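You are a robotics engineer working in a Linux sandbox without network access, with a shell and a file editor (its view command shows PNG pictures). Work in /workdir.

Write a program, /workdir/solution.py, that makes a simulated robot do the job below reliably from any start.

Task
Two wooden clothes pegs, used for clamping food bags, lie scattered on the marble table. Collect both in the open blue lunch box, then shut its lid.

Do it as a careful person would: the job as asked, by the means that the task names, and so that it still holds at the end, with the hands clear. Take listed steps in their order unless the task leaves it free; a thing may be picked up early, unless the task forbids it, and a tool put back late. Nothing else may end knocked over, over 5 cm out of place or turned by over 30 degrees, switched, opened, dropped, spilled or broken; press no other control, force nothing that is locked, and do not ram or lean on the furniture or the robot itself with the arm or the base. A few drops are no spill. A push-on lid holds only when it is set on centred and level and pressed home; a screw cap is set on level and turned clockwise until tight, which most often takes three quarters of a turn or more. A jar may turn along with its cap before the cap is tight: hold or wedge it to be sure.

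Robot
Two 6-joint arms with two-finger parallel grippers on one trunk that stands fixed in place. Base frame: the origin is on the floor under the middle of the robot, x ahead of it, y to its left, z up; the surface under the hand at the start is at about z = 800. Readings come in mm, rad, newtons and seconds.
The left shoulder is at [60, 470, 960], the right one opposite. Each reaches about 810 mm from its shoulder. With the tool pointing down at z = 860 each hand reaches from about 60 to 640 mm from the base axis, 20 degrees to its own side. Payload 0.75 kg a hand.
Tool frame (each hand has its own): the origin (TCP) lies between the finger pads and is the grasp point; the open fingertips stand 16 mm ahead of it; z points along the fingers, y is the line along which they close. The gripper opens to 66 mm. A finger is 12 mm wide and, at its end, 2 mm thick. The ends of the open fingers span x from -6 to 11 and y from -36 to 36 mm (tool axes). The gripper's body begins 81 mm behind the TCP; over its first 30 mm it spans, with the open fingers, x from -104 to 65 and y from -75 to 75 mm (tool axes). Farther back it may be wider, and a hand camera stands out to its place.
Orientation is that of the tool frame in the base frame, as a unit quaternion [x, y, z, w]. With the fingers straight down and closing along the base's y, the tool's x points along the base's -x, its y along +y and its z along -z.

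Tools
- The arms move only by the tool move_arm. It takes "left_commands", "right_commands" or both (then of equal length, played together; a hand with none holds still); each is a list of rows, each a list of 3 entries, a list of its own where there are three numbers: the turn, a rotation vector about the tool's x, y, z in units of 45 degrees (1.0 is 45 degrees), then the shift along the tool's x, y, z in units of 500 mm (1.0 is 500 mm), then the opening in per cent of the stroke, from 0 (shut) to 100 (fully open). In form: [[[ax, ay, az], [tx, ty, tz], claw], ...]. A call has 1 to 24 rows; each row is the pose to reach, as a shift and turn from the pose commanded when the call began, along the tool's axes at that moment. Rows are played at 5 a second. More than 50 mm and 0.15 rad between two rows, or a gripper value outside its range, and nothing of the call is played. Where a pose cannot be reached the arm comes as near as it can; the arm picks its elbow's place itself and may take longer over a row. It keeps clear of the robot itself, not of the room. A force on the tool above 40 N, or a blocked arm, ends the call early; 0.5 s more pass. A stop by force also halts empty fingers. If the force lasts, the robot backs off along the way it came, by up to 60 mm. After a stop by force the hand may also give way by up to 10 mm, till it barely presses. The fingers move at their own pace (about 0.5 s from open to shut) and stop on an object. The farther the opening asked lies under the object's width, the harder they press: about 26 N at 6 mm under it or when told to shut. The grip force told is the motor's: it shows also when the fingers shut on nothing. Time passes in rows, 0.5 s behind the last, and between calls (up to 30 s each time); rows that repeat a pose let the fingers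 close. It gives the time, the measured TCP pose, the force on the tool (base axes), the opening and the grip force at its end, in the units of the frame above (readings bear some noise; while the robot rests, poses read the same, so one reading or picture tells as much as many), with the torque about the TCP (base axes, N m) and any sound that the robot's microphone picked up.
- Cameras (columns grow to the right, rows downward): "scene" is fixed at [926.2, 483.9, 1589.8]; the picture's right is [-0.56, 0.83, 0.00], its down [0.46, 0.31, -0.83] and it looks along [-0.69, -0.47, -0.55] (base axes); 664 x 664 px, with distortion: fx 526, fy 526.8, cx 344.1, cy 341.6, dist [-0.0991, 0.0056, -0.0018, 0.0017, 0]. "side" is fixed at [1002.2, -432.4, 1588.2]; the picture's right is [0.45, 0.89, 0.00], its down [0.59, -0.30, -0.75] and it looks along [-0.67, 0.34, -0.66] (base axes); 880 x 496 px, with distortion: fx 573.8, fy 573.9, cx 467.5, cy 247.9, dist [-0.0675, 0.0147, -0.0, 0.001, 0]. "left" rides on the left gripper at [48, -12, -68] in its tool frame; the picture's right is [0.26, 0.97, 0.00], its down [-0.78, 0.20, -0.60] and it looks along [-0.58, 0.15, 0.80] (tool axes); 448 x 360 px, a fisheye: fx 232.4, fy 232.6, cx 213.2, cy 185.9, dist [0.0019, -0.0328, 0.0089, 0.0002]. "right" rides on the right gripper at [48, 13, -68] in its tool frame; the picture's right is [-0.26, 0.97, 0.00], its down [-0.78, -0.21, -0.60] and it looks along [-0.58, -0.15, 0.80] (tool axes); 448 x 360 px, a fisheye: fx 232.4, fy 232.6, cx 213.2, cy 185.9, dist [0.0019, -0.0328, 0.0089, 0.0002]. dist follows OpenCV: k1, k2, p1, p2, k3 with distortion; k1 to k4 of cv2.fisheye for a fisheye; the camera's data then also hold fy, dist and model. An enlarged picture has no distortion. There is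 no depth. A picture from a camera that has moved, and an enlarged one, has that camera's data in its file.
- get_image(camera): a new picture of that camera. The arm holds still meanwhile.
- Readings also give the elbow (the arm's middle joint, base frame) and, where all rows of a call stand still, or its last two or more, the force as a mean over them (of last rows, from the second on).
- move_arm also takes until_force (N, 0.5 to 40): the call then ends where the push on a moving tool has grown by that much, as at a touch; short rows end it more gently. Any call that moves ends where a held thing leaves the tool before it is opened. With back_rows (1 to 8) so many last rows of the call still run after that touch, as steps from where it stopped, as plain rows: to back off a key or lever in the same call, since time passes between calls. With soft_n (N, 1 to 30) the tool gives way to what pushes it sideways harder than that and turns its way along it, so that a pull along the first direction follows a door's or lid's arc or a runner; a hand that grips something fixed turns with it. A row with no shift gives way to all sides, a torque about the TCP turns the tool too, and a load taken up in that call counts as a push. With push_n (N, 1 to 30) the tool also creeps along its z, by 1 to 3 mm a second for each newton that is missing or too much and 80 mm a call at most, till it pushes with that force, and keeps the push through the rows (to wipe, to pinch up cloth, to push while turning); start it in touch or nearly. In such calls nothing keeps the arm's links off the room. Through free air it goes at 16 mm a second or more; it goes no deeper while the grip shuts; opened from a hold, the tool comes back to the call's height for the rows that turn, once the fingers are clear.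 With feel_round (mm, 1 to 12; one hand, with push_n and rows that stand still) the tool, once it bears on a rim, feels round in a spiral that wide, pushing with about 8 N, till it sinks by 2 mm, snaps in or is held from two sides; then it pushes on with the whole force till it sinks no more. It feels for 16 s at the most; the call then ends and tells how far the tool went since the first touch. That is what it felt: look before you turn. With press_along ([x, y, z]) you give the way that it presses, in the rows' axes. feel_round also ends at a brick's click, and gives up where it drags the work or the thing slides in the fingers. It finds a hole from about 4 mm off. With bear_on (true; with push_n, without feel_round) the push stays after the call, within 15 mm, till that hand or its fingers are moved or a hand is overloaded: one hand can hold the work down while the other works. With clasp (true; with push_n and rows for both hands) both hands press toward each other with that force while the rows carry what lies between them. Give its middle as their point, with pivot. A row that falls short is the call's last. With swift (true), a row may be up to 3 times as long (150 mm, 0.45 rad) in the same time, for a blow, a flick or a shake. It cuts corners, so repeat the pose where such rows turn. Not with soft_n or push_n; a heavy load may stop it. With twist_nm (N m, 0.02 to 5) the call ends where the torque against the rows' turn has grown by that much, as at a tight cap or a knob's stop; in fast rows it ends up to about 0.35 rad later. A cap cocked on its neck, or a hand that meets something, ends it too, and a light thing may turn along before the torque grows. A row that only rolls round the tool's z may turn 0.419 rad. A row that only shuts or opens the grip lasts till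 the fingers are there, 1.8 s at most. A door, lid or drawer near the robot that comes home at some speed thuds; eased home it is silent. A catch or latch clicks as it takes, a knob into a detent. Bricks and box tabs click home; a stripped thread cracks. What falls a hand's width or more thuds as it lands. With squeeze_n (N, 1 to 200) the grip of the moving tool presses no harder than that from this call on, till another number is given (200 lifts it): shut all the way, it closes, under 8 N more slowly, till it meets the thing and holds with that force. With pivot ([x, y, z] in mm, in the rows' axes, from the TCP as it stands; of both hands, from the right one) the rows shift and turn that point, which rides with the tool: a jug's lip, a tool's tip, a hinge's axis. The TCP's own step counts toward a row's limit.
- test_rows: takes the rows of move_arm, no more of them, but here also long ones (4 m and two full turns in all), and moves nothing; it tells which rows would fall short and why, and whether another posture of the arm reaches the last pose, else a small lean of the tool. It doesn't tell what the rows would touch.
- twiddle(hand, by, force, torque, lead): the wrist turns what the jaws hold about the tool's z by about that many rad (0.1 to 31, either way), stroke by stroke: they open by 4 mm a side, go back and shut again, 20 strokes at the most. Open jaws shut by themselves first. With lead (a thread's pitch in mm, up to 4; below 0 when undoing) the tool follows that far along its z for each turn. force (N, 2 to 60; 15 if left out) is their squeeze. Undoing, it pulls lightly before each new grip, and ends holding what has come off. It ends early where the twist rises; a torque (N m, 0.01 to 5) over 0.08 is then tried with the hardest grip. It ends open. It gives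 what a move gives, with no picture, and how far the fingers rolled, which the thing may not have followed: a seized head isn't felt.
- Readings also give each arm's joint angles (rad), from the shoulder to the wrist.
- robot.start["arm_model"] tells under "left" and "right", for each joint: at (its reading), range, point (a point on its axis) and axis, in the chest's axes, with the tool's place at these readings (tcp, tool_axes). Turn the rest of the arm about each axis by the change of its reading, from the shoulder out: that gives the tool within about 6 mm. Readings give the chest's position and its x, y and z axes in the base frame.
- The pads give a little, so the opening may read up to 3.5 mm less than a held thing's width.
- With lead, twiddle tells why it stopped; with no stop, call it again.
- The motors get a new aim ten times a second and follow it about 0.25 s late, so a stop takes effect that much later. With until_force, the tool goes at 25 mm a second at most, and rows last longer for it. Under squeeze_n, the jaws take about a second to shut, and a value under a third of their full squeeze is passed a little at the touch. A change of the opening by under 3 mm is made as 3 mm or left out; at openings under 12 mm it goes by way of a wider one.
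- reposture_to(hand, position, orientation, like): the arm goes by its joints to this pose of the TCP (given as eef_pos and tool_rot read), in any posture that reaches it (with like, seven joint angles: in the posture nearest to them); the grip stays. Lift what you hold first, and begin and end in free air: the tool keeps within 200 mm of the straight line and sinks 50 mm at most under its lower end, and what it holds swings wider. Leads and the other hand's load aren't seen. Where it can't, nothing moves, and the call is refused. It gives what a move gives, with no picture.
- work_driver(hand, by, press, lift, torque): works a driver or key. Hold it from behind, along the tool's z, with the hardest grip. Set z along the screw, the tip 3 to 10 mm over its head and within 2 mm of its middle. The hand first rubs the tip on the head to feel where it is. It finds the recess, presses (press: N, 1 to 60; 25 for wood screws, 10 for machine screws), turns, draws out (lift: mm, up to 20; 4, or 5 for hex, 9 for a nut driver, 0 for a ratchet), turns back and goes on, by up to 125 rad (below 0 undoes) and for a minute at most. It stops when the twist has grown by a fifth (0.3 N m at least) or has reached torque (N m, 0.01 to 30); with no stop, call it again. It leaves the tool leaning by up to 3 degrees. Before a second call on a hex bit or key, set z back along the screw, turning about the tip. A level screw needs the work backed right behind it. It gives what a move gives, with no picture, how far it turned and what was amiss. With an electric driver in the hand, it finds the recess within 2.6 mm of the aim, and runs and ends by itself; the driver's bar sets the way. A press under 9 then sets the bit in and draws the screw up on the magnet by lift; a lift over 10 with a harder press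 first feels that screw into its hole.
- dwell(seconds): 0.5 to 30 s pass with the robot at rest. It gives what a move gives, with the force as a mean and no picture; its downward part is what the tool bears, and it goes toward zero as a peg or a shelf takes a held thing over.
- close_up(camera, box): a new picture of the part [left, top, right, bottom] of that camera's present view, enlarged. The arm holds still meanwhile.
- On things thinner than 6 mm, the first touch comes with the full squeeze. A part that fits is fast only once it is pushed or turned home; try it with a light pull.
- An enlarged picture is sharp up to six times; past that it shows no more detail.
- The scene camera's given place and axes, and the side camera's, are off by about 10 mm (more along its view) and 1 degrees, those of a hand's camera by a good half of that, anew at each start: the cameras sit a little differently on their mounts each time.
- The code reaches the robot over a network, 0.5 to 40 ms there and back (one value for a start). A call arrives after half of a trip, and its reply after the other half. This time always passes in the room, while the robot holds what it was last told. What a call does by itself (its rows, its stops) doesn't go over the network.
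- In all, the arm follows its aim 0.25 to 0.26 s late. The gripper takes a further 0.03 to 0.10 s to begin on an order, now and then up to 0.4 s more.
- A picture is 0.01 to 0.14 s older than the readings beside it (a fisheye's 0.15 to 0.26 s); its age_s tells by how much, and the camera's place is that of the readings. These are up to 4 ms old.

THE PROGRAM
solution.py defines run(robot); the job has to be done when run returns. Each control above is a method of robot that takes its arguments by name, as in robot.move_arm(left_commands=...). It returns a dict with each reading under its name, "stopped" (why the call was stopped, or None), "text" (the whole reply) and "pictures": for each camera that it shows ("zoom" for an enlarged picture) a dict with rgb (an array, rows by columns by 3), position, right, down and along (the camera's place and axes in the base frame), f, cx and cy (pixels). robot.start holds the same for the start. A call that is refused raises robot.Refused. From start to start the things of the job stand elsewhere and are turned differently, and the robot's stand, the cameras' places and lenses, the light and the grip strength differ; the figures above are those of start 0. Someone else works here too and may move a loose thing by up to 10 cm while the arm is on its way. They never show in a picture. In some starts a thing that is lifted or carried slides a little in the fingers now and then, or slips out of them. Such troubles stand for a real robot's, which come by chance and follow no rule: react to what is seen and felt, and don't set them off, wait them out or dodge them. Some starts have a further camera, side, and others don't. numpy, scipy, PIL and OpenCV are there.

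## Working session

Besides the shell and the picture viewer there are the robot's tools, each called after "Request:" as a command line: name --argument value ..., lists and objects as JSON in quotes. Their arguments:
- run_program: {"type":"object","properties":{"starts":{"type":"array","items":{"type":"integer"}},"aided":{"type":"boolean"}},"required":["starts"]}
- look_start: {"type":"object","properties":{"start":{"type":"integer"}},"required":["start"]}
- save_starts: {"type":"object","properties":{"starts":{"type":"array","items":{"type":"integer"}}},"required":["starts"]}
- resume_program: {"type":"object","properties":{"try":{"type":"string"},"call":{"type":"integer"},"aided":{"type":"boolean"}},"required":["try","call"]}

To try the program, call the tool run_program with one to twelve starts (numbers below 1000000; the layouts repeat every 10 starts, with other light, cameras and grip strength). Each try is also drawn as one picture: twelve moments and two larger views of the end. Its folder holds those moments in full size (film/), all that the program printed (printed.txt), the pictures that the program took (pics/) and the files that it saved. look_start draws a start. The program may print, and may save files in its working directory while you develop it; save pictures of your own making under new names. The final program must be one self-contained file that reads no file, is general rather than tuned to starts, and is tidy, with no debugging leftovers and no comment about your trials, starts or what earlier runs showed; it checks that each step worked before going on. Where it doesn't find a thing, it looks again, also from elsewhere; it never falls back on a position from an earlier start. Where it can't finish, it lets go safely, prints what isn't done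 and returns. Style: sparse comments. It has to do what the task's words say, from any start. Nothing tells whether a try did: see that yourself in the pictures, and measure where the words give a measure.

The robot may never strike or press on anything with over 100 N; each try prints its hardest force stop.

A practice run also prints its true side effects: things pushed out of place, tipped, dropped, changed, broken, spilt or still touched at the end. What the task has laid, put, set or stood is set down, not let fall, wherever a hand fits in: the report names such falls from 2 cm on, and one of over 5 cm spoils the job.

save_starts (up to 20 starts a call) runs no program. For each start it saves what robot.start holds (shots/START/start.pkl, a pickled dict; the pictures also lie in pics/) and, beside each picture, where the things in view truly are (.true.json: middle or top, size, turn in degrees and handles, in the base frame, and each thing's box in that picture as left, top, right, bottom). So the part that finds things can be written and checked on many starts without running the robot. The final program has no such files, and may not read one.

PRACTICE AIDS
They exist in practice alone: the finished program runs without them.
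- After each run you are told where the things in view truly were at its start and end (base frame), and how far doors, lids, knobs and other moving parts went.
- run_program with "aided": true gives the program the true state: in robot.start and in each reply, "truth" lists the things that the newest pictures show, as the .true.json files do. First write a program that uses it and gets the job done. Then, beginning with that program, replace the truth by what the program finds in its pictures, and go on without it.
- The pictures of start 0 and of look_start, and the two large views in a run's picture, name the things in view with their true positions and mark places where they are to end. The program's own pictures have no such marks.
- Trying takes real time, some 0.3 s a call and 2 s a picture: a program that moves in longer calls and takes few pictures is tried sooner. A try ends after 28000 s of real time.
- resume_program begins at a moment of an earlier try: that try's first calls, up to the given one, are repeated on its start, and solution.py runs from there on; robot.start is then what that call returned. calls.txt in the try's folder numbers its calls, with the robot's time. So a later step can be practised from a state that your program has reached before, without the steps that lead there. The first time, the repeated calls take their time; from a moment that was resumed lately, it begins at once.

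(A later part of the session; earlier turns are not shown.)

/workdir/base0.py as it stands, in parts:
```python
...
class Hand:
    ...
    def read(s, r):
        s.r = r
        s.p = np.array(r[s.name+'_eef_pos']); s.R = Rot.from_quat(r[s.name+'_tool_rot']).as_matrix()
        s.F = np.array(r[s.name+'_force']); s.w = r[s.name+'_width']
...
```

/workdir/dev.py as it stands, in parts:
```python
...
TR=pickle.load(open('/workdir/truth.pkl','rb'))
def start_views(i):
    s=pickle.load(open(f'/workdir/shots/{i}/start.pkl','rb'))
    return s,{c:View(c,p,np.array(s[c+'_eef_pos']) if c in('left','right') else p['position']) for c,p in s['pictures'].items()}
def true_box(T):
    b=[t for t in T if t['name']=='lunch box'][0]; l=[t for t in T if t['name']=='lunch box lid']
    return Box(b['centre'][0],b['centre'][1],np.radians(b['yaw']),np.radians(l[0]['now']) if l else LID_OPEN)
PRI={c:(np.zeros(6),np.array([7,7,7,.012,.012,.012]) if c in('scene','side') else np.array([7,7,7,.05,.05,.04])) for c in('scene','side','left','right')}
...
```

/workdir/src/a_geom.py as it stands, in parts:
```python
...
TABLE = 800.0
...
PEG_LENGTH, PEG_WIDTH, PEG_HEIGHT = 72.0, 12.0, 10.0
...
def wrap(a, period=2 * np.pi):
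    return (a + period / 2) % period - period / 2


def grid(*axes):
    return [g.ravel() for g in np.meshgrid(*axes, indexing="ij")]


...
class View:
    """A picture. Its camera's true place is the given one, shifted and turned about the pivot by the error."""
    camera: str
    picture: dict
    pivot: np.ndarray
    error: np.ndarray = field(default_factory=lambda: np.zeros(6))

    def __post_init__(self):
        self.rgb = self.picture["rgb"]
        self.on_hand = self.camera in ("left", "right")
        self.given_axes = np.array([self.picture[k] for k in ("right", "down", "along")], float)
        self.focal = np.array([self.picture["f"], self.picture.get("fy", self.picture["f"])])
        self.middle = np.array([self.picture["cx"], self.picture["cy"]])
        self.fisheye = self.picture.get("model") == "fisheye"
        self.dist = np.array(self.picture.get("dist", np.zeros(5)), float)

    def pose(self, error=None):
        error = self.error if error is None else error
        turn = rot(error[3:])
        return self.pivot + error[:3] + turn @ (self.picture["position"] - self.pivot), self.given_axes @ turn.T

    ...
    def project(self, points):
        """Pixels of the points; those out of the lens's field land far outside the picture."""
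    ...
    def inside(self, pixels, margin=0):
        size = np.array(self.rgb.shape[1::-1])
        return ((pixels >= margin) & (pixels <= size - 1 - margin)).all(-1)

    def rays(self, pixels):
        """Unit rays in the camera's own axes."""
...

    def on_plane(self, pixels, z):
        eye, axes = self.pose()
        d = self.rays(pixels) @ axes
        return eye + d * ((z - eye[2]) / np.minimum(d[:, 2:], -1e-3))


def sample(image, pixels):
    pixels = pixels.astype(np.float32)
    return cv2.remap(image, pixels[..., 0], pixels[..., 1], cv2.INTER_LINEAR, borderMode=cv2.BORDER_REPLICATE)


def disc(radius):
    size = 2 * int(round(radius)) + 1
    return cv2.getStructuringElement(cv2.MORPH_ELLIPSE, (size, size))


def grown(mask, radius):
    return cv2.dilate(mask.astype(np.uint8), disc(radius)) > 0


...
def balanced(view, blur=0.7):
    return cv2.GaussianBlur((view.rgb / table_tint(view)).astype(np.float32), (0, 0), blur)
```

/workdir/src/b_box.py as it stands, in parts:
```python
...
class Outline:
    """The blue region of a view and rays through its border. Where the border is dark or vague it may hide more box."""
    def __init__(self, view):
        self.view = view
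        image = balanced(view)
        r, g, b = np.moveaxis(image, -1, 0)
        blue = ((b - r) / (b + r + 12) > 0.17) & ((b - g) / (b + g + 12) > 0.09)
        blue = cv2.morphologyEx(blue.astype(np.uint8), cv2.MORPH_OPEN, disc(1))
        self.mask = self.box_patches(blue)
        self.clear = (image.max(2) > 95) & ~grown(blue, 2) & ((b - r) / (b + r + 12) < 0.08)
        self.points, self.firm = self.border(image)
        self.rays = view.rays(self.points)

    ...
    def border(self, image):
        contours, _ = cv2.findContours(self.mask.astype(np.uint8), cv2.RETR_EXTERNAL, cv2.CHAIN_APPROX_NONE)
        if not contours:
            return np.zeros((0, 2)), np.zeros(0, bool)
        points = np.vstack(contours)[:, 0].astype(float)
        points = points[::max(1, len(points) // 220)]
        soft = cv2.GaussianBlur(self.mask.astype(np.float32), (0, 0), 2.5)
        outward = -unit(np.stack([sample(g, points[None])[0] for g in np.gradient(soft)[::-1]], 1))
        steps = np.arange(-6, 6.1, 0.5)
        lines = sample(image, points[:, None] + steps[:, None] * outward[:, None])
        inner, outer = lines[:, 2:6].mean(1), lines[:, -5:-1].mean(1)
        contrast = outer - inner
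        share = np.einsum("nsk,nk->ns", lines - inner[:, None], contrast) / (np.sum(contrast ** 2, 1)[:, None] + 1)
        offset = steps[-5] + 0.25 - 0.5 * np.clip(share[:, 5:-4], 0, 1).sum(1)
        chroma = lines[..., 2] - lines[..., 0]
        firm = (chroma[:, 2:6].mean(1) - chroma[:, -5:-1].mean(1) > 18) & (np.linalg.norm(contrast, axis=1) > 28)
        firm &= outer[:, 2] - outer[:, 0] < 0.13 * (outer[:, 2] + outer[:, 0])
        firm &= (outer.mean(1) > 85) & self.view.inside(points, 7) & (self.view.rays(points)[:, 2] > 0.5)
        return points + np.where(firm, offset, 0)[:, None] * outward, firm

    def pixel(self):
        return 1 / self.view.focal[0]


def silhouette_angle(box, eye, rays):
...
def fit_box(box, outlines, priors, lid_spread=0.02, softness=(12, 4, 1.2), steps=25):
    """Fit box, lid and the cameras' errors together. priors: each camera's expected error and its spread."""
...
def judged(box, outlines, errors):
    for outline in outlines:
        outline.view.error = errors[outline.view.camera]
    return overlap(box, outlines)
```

View /workdir/v/a.png

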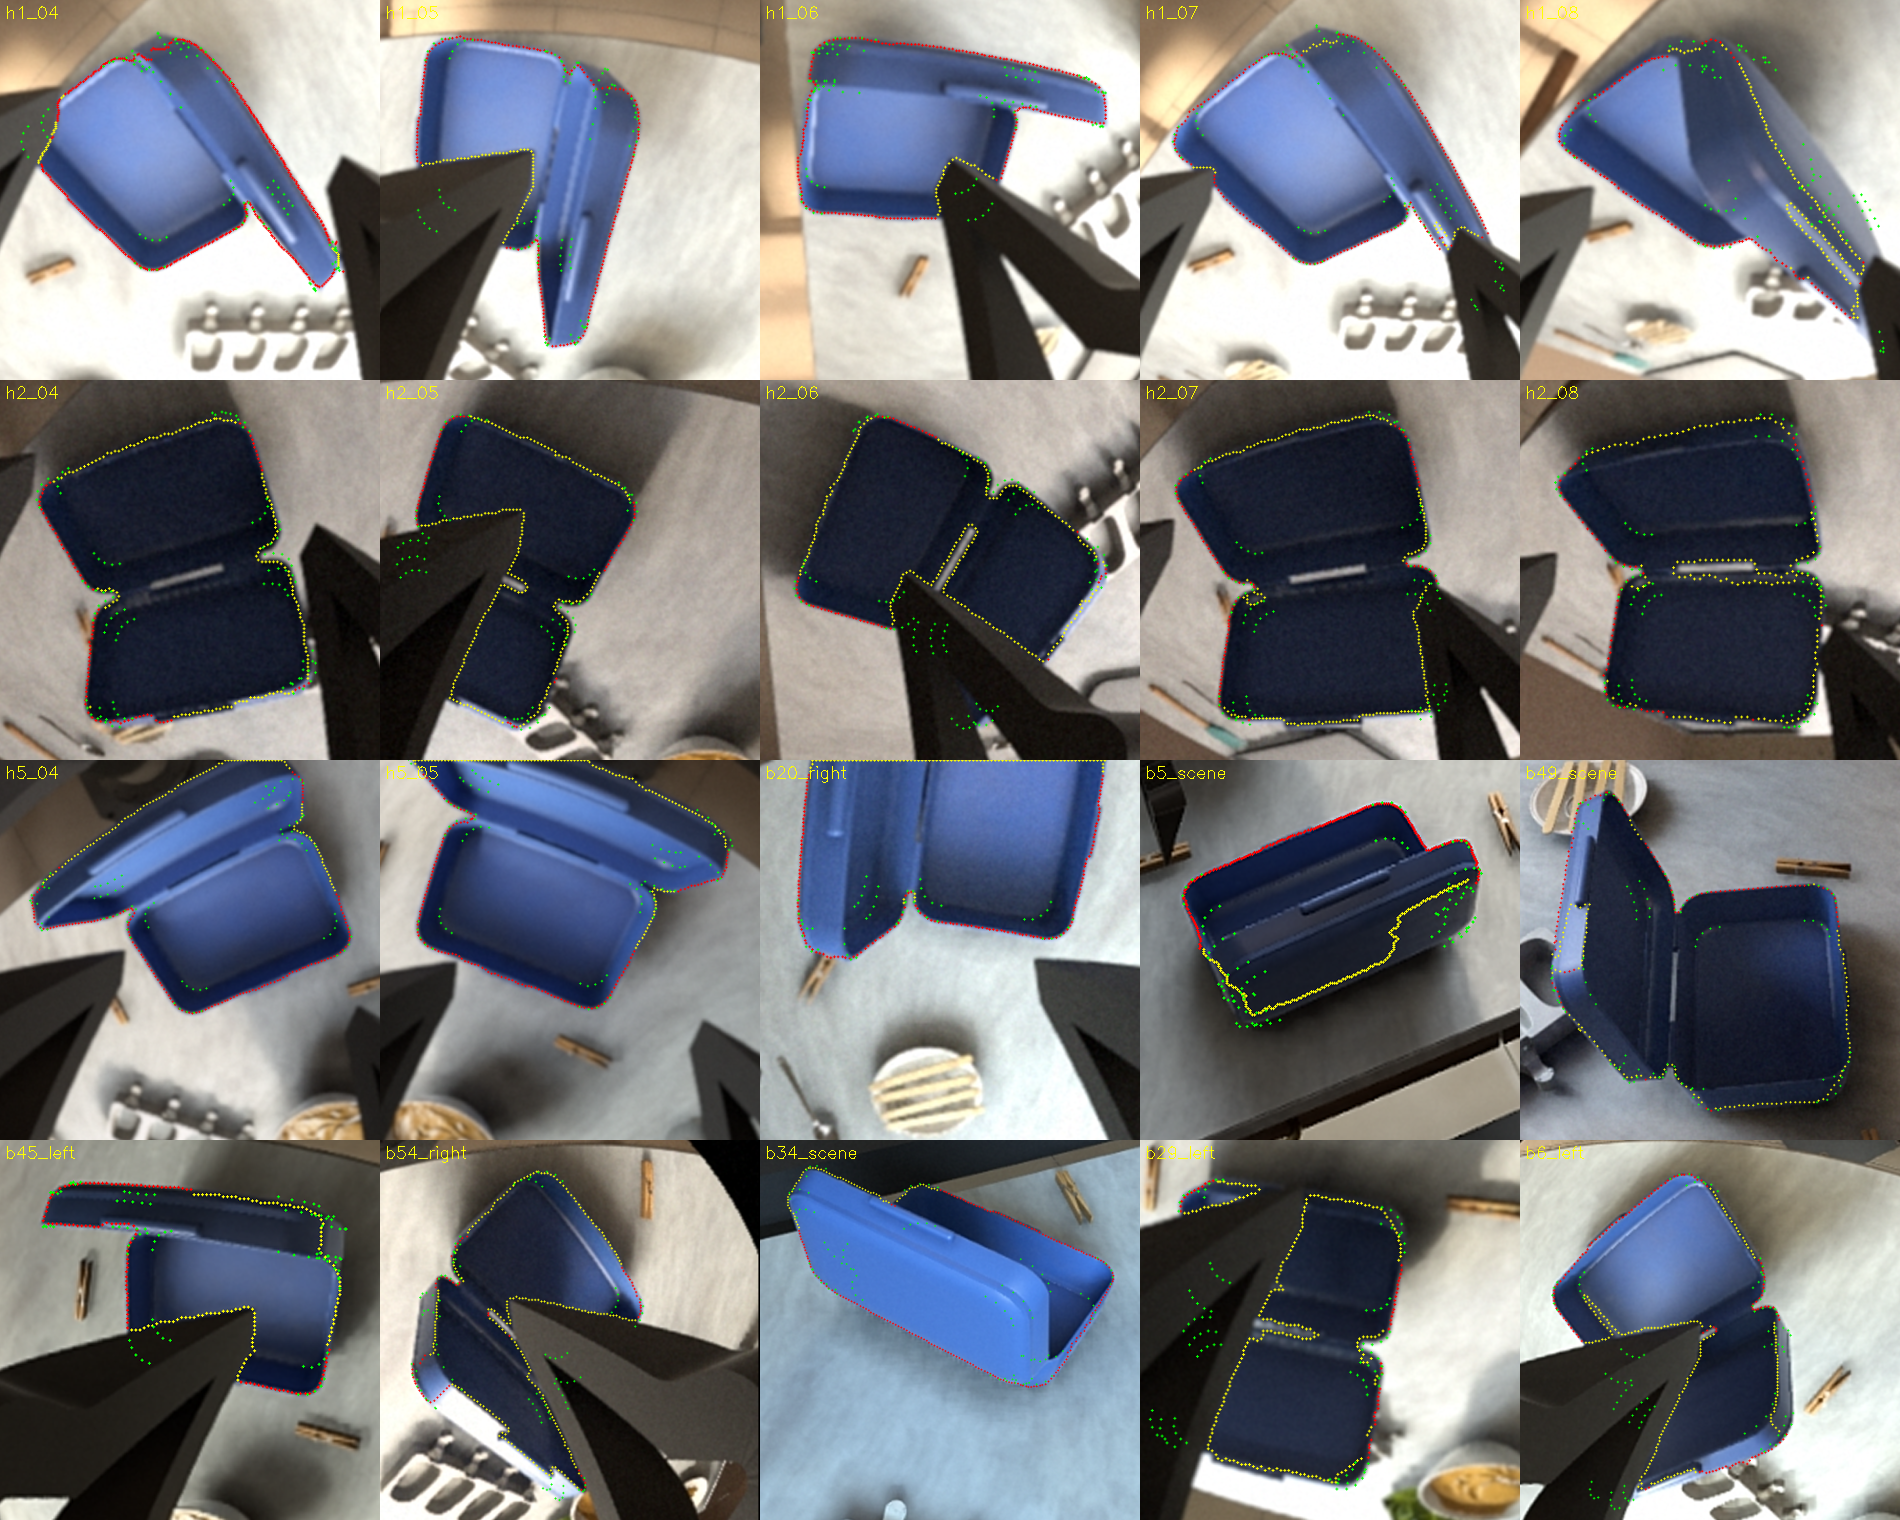

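```bash
cd /workdir; python3 - <<'E'
t=open('src/a_geom.py').read()
t=t.replace("""    error: np.ndarray = field(default_factory=lambda: np.zeros(6))

    def __post_init__""","""    error: np.ndarray = field(default_factory=lambda: np.zeros(6))
    fingers: tuple = ()

    def __post_init__""")
t=t.replace("""    def on_plane(self""","""    def finger_mask(self):
        mask = np.zeros(self.rgb.shape[:2], np.uint8)
        for corners in self.fingers:
            pixels = replace(self, error=np.zeros(6)).project(corners)
            pixels = pixels[pixels[:, 0] > -999]
            if len(pixels) > 2:
                cv2.fillConvexPoly(mask, cv2.convexHull(pixels.astype(np.int32)), 1)
        return cv2.distanceTransform(1 - mask, cv2.DIST_L2, 3) < 0.05 * self.focal[0]

    def on_plane(self""")
t+='''
# ---------------------------------------------------------------- the hand's shape (tool axes)

TIP = 16.0
STROKE = 66.0


def finger_points(width, depths):
    """The corners and mid-sides of both fingers at these depths behind their tips."""
    side, depth, across, outward = grid([-1, 1], depths, [-1, 0, 1], [0, 1])
    x = 2 + across * np.minimum(6 + 0.37 * depth, 28)
    y = side * (width / 2 + outward * np.minimum(2 + 0.45 * depth, 24))
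    return np.c_[x, y, TIP - depth]


def block(xs, ys, zs):
    spans = [np.linspace(a, b, int(np.ceil((b - a) / 26)) + 1) for a, b in (xs, ys, zs)]
    points = np.stack(grid(*spans), 1)
    on_face = (points == [xs[0], ys[0], zs[0]]) | (points == [xs[1], ys[1], zs[1]])
    return points[on_face.sum(1) >= 2]


HAND_BODY = np.vstack([block((-28, 28), (-75, 75), (-100, -75)), block((-110, -36), (-23, 23), (-135, -84)),
                       block((36, 65), (-25, 25), (-90, -62)), block((-36, 36), (-32, 32), (-225, -115))])


def hand_points(width):
    return np.vstack([finger_points(width, [0, 12, 25, 40, 56, 75]), HAND_BODY])


def finger_hulls(position, R, width):
    points = position + finger_points(width, np.arange(0, 90, 5)) @ R.T
    return tuple(np.split(points, 2))

'''
open('src/a_geom.py','w').write(t)
t=open('src/b_box.py').read()
t=t.replace("""        self.clear = (image.max(2) > 95) & ~grown(blue, 2) & ((b - r) / (b + r + 12) < 0.08)""","""        self.hidden = view.finger_mask()
        self.clear = (image.max(2) > 95) & ~grown(blue, 2) & ((b - r) / (b + r + 12) < 0.08) & ~self.hidden""")
t=t.replace("chroma[:, -5:-1].mean(1) > 18)","chroma[:, -5:-1].mean(1) > 10)")
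t=t.replace("""        return points + np.where""","""        firm &= ~self.hidden[points[:, 1].astype(int), points[:, 0].astype(int)]
        return points + np.where""")
t=t.replace("""
    def pixel(self):
        return 1 / self.view.focal[0]
""","")
open('src/b_box.py','w').write(t)
t=open('dev.py').read()
t=t.replace("p['position']) for c,p in s['pictures'].items()}","p['position'],fingers=finger_hulls(np.array(s[c+'_eef_pos']),Rotation.from_quat(s[c+'_tool_rot']).as_matrix(),66) if c in('left','right') else ()) for c,p in s['pictures'].items()}")
open('dev.py','w').write(t)
E
cat > src/c_peg.py <<'E'

# ---------------------------------------------------------------- finding pegs

@dataclass
class Peg:
    """One sighting. likeness runs from 0 to 1; whole: all of it is in sight and as long as a peg."""
    position: np.ndarray
    yaw: float
    length: float
    likeness: float
    whole: bool


def top_view(view, image, window, cell, z):
    """The picture laid on the plane at height z, and where it shows that plane. Rows run along x."""
    x, y = np.meshgrid(np.arange(*window[0], cell), np.arange(*window[1], cell), indexing="ij")
    pixels = view.project(np.stack([x, y, np.full_like(x, z)], -1))
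    hidden = sample(view.finger_mask().astype(np.float32), pixels) > 0.5
    return sample(image, pixels), view.inside(pixels, 2), hidden


def bell(value, middle, spread):
    return float(np.exp(-0.5 * ((value - middle) / spread) ** 2))


def find_pegs(view, window=((170.0, 800.0), (-760.0, 760.0)), cell=1.5, floor=TABLE):
    """Wood-coloured bars of a peg's size that lie by themselves."""
    image, seen, hidden = top_view(view, balanced(view, 0.5), window, cell, floor + 0.7 * PEG_HEIGHT)
    r, g, b = np.moveaxis(image, -1, 0)
    warmth = cv2.GaussianBlur((r - b) / (r + b + 25), (0, 0), 1 / cell) * seen
    warm = (warmth > 0.095) & (r - b > 9) & (r > g)
    warm = cv2.morphologyEx(warm.astype(np.uint8), cv2.MORPH_CLOSE, disc(3.5 / cell))
    count, labels, stats, _ = cv2.connectedComponentsWithStats(warm)
    eye = view.pose()[0]
    origin = np.array([window[0][0], window[1][0]])
    pegs = []
    for k in range(1, count):
        left, top, width, height, area = stats[k]
        if area * cell ** 2 < 150 or max(width, height) * cell > 150:
            continue
        pad = int(26 / cell)
        crop = np.s_[max(top - pad, 0):top + height + pad, max(left - pad, 0):left + width + pad]
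        patch = labels[crop] == k
        peak = np.percentile(warmth[crop][patch], 85)
        core = patch & (warmth[crop] > 0.4 * peak)
        points = origin + cell * (np.argwhere(core) + [crop[0].start, crop[1].start])
        axes = np.linalg.eigh(np.cov(points.T))[1][:, ::-1]
        low, high = np.percentile(points @ axes, [0.5, 99.5], axis=0)
        position = np.r_[axes @ (low + high) / 2, floor + PEG_HEIGHT / 2]
        distance = np.linalg.norm(position - eye)
        smear = np.abs((position - eye)[:2] @ axes) / (eye[2] - floor)
        length, breadth = high - low + cell - 0.6 * PEG_HEIGHT * smear
        away = cv2.distanceTransform((~patch).astype(np.uint8), cv2.DIST_L2, 3) * cell
        around = (away > 5) & (away < 22)
        clutter = np.mean(warmth[crop][around] > 0.6 * peak)
        cut = np.mean((~seen[crop] | hidden[crop] & (image[crop].max(2) < 110))[(away > 0) & (away < 7)])
        red, green, blue = image[crop][core].mean(0)
        spread = 5 + distance / (40 if view.on_hand else 250)
        fit = bell(length, PEG_LENGTH, spread)
        likeness = max(fit, 0.3 * (25 < length < PEG_LENGTH)) * bell(max(breadth, 18), 18, 7)
        likeness *= bell(clutter, 0, 0.22) * bell(max((green - blue) / (red - blue), 0.66), 0.66, 0.09)
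        likeness *= min(1, peak / 0.2) * min(1, breadth / 8) * (1 if cut < 0.04 else 0.4)
        if likeness > 0.05:
            pegs.append(Peg(position, np.arctan2(axes[1, 0], axes[0, 0]), length, likeness, fit > 0.2 and cut < 0.04))
    return sorted(pegs, key=lambda peg: -peg.likeness)

E
cat > t_peg.py <<'E'
from dev import *
import collections
stat=collections.defaultdict(list); FP=[]; 
for i in map(int,sys.argv[1:]):
    s,V=start_views(i); tb=true_box(TR[i])
    O=[Outline(v) for v in V.values()]; O=[o for o in O if o.firm.sum()>=15]
    b,er,_=fit_box(tb,O,PRI,softness=(12,3),steps=10); judged(b,O,er)
    P=[t for t in TR[i] if t['name']=='clothes peg']; best=[{},{}]
    for c,v in V.items():
        for p in find_pegs(v):
            d=[np.linalg.norm(p.position[:2]-t['centre'][:2]) for t in P]; k=int(np.argmin(d))
            if d[k]<70:
                best[k][c]=max(best[k].get(c,0),round(p.likeness,2))
                if p.whole: stat[c].append((d[k],p.length,abs(np.degrees(wrap(p.yaw-np.radians(P[k]['yaw']),np.pi))),p.likeness))
            elif p.likeness>0.25: FP.append((i,c,p.position[:2].round().tolist(),round(p.length),round(p.likeness,2)))
    for k in (0,1):
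        if best[k].get('scene',0)<0.5: print(i,P[k]['centre'][:2],best[k])
for c,a in stat.items(): print(c,len(a),np.percentile(a,[5,50,95],axis=0).round(1).T.tolist())
for f in FP: print('FP',f)
E
export OMP_NUM_THREADS=1 OPENBLAS_NUM_THREADS=1; (python3 t_peg.py $(seq 0 29) > v/o1.txt 2>&1 &  python3 t_peg.py $(seq 30 59) > v/o2.txt 2>&1; wait); cat v/o1.txt v/o2.txt | sed 's/np.float[0-9]*//g'
```

```text
4 [456.0, -158.0] {'scene': (0.3), 'right': 0.91, 'side': 0.99}
9 [419.0, -174.0] {'scene': (0.3), 'right': (0.83), 'left': 0.39, 'side': 0.98}
scene 58 [[1.4, 8.2, 15.7], [68.3, 71.4, 73.3], [0.1, 0.4, 1.8], [0.9, 1.0, 1.0]]
right 35 [[2.7, 10.1, 31.7], [57.8, 68.2, 73.9], [0.0, 0.8, 2.7], [0.6, 1.0, 1.0]]
left 25 [[1.9, 10.5, 54.1], [56.8, 69.1, 72.5], [0.1, 1.2, 3.0], [0.7, 1.0, 1.0]]
side 60 [[1.5, 7.5, 15.4], [64.5, 70.4, 73.5], [0.1, 0.6, 2.2], [0.8, 1.0, 1.0]]
FP (0, 'side', [233.0, -190.0], 42, (0.3))
FP (4, 'left', [197.0, 754.0], 56, (0.31))
FP (5, 'left', [790.0, 151.0], 53, 0.69)
FP (5, 'left', [616.0, 710.0], 71, 0.28)
FP (6, 'left', [789.0, 678.0], 36, (0.34))
FP (7, 'left', [790.0, 134.0], 104, 0.32)
FP (10, 'left', [399.0, 60.0], 59, 0.32)
FP (11, 'left', [789.0, 470.0], 47, (0.41))
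FP (13, 'side', [558.0, -516.0], 74, (0.68))
FP (15, 'left', [650.0, 531.0], 51, (0.37))
FP (16, 'side', [541.0, -483.0], 63, (0.32))
FP (16, 'side', [516.0, -569.0], 78, 0.3)
FP (19, 'left', [657.0, 639.0], 49, (0.28))
FP (20, 'right', [632.0, -678.0], 62, 0.27)
FP (21, 'side', [789.0, 56.0], 87, 0.29)
FP (22, 'left', [791.0, 241.0], 103, 0.37)
FP (24, 'left', [194.0, 754.0], 49, (0.26))
FP (25, 'side', [626.0, -91.0], 76, (0.38))
FP (26, 'right', [793.0, 260.0], 69, 0.39)
FP (28, 'side', [631.0, 345.0], 65, (0.41))
34 [279.0, 256.0] {'right': 0.94, 'left': 0.99, 'side': 0.94}
44 [279.0, 256.0] {'right': 0.98, 'left': 0.99, 'side': 0.95}
49 [380.0, 153.0] {'left': (0.05)}
scene 57 [[1.7, 7.2, 17.3], [67.5, 71.3, 72.8], [0.1, 0.6, 1.4], [0.9, 1.0, 1.0]]
right 32 [[3.3, 11.1, 23.4], [60.8, 67.3, 75.0], [0.1, 1.1, 3.6], [0.7, 0.9, 1.0]]
left 16 [[3.8, 8.1, 60.1], [59.0, 69.0, 73.7], [0.1, 0.6, 2.5], [0.8, 1.0, 1.0]]
side 58 [[1.9, 8.2, 20.6], [64.8, 69.9, 72.6], [0.1, 0.6, 1.5], [0.8, 1.0, 1.0]]
FP (31, 'left', [408.0, -88.0], 68, (0.27))
FP (32, 'side', [669.0, -464.0], 37, (0.25))
FP (37, 'left', [781.0, 1.0], 35, (0.27))
FP (38, 'side', [602.0, -470.0], 62, (0.47))
FP (39, 'scene', [562.0, -506.0], 72, 0.4)
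FP (40, 'left', [388.0, 56.0], 59, 0.8)
FP (43, 'right', [728.0, -66.0], 70, (0.45))
FP (43, 'right', [680.0, -108.0], 72, (0.31))
FP (43, 'left', [780.0, -37.0], 51, (0.29))
FP (44, 'right', [575.0, -529.0], 56, (0.27))
FP (47, 'scene', [230.0, -68.0], 64, (0.6))
FP (48, 'right', [746.0, 282.0], 83, (0.31))
FP (49, 'scene', [566.0, -260.0], 62, (0.26))
FP (49, 'right', [791.0, 348.0], 64, 0.38)
FP (49, 'side', [652.0, 250.0], 68, (0.33))
FP (50, 'side', [647.0, 656.0], 64, (0.32))
FP (51, 'right', [723.0, -686.0], 81, (0.28))
FP (51, 'side', [630.0, -649.0], 75, 0.38)
FP (52, 'right', [787.0, 280.0], 53, 0.29)
FP (57, 'left', [633.0, 438.0], 52, (0.32))
FP (58, 'side', [567.0, 689.0], 74, (0.38))
FP (59, 'side', [272.0, 594.0], 70, (0.61))
```

```bash
cd /workdir; cat > t_top.py <<'E'
from dev import *
s,V=start_views(0)
def tri(obs):
    A=np.zeros((3,3)); b=np.zeros(3)
    for v,px in obs:
        e,ax=v.pose(); d=(v.rays(px)@ax)[0]; M=np.eye(3)-np.outer(d,d); A+=M; b+=M@e
    return np.linalg.solve(A,b).round()
print('spoon tip',tri([(V['side'],[706,299]),(V['scene'],[306,592])]),'bowl',tri([(V['side'],[694,377]),(V['scene'],[216,612])]))
ims=[]
for i,c in ((20,'scene'),(1,'side'),(42,'scene'),(13,'side'),(14,'side'),(5,'scene'),(26,'scene'),(7,'side'),(18,'side'),(29,'scene')):
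    s,V=start_views(i); v=V[c]
    im,seen,_=top_view(v,v.rgb[:,:,::-1].copy(),((180,900),(-700,700)),2.25,800); im=np.ascontiguousarray(im*seen[...,None])
    for x in range(200,900,100): cv2.line(im,(0,int((x-180)/2.25)),(12,int((x-180)/2.25)),(0,0,255)); cv2.putText(im,str(x),(12,int((x-180)/2.25)+4),0,.35,(0,0,255))
    cv2.putText(im,str(i),(560,22),0,.8,(0,255,255),2); ims.append(im)
ims+= [ims[0]*0]*2
cv2.imwrite('v/a.png',np.vstack([np.hstack(ims[k:k+3]) for k in range(0,12,3)]))
E
python3 t_top.py
```

```text
spoon tip [613. 210. 899.] bowl [702. 110. 863.]
```

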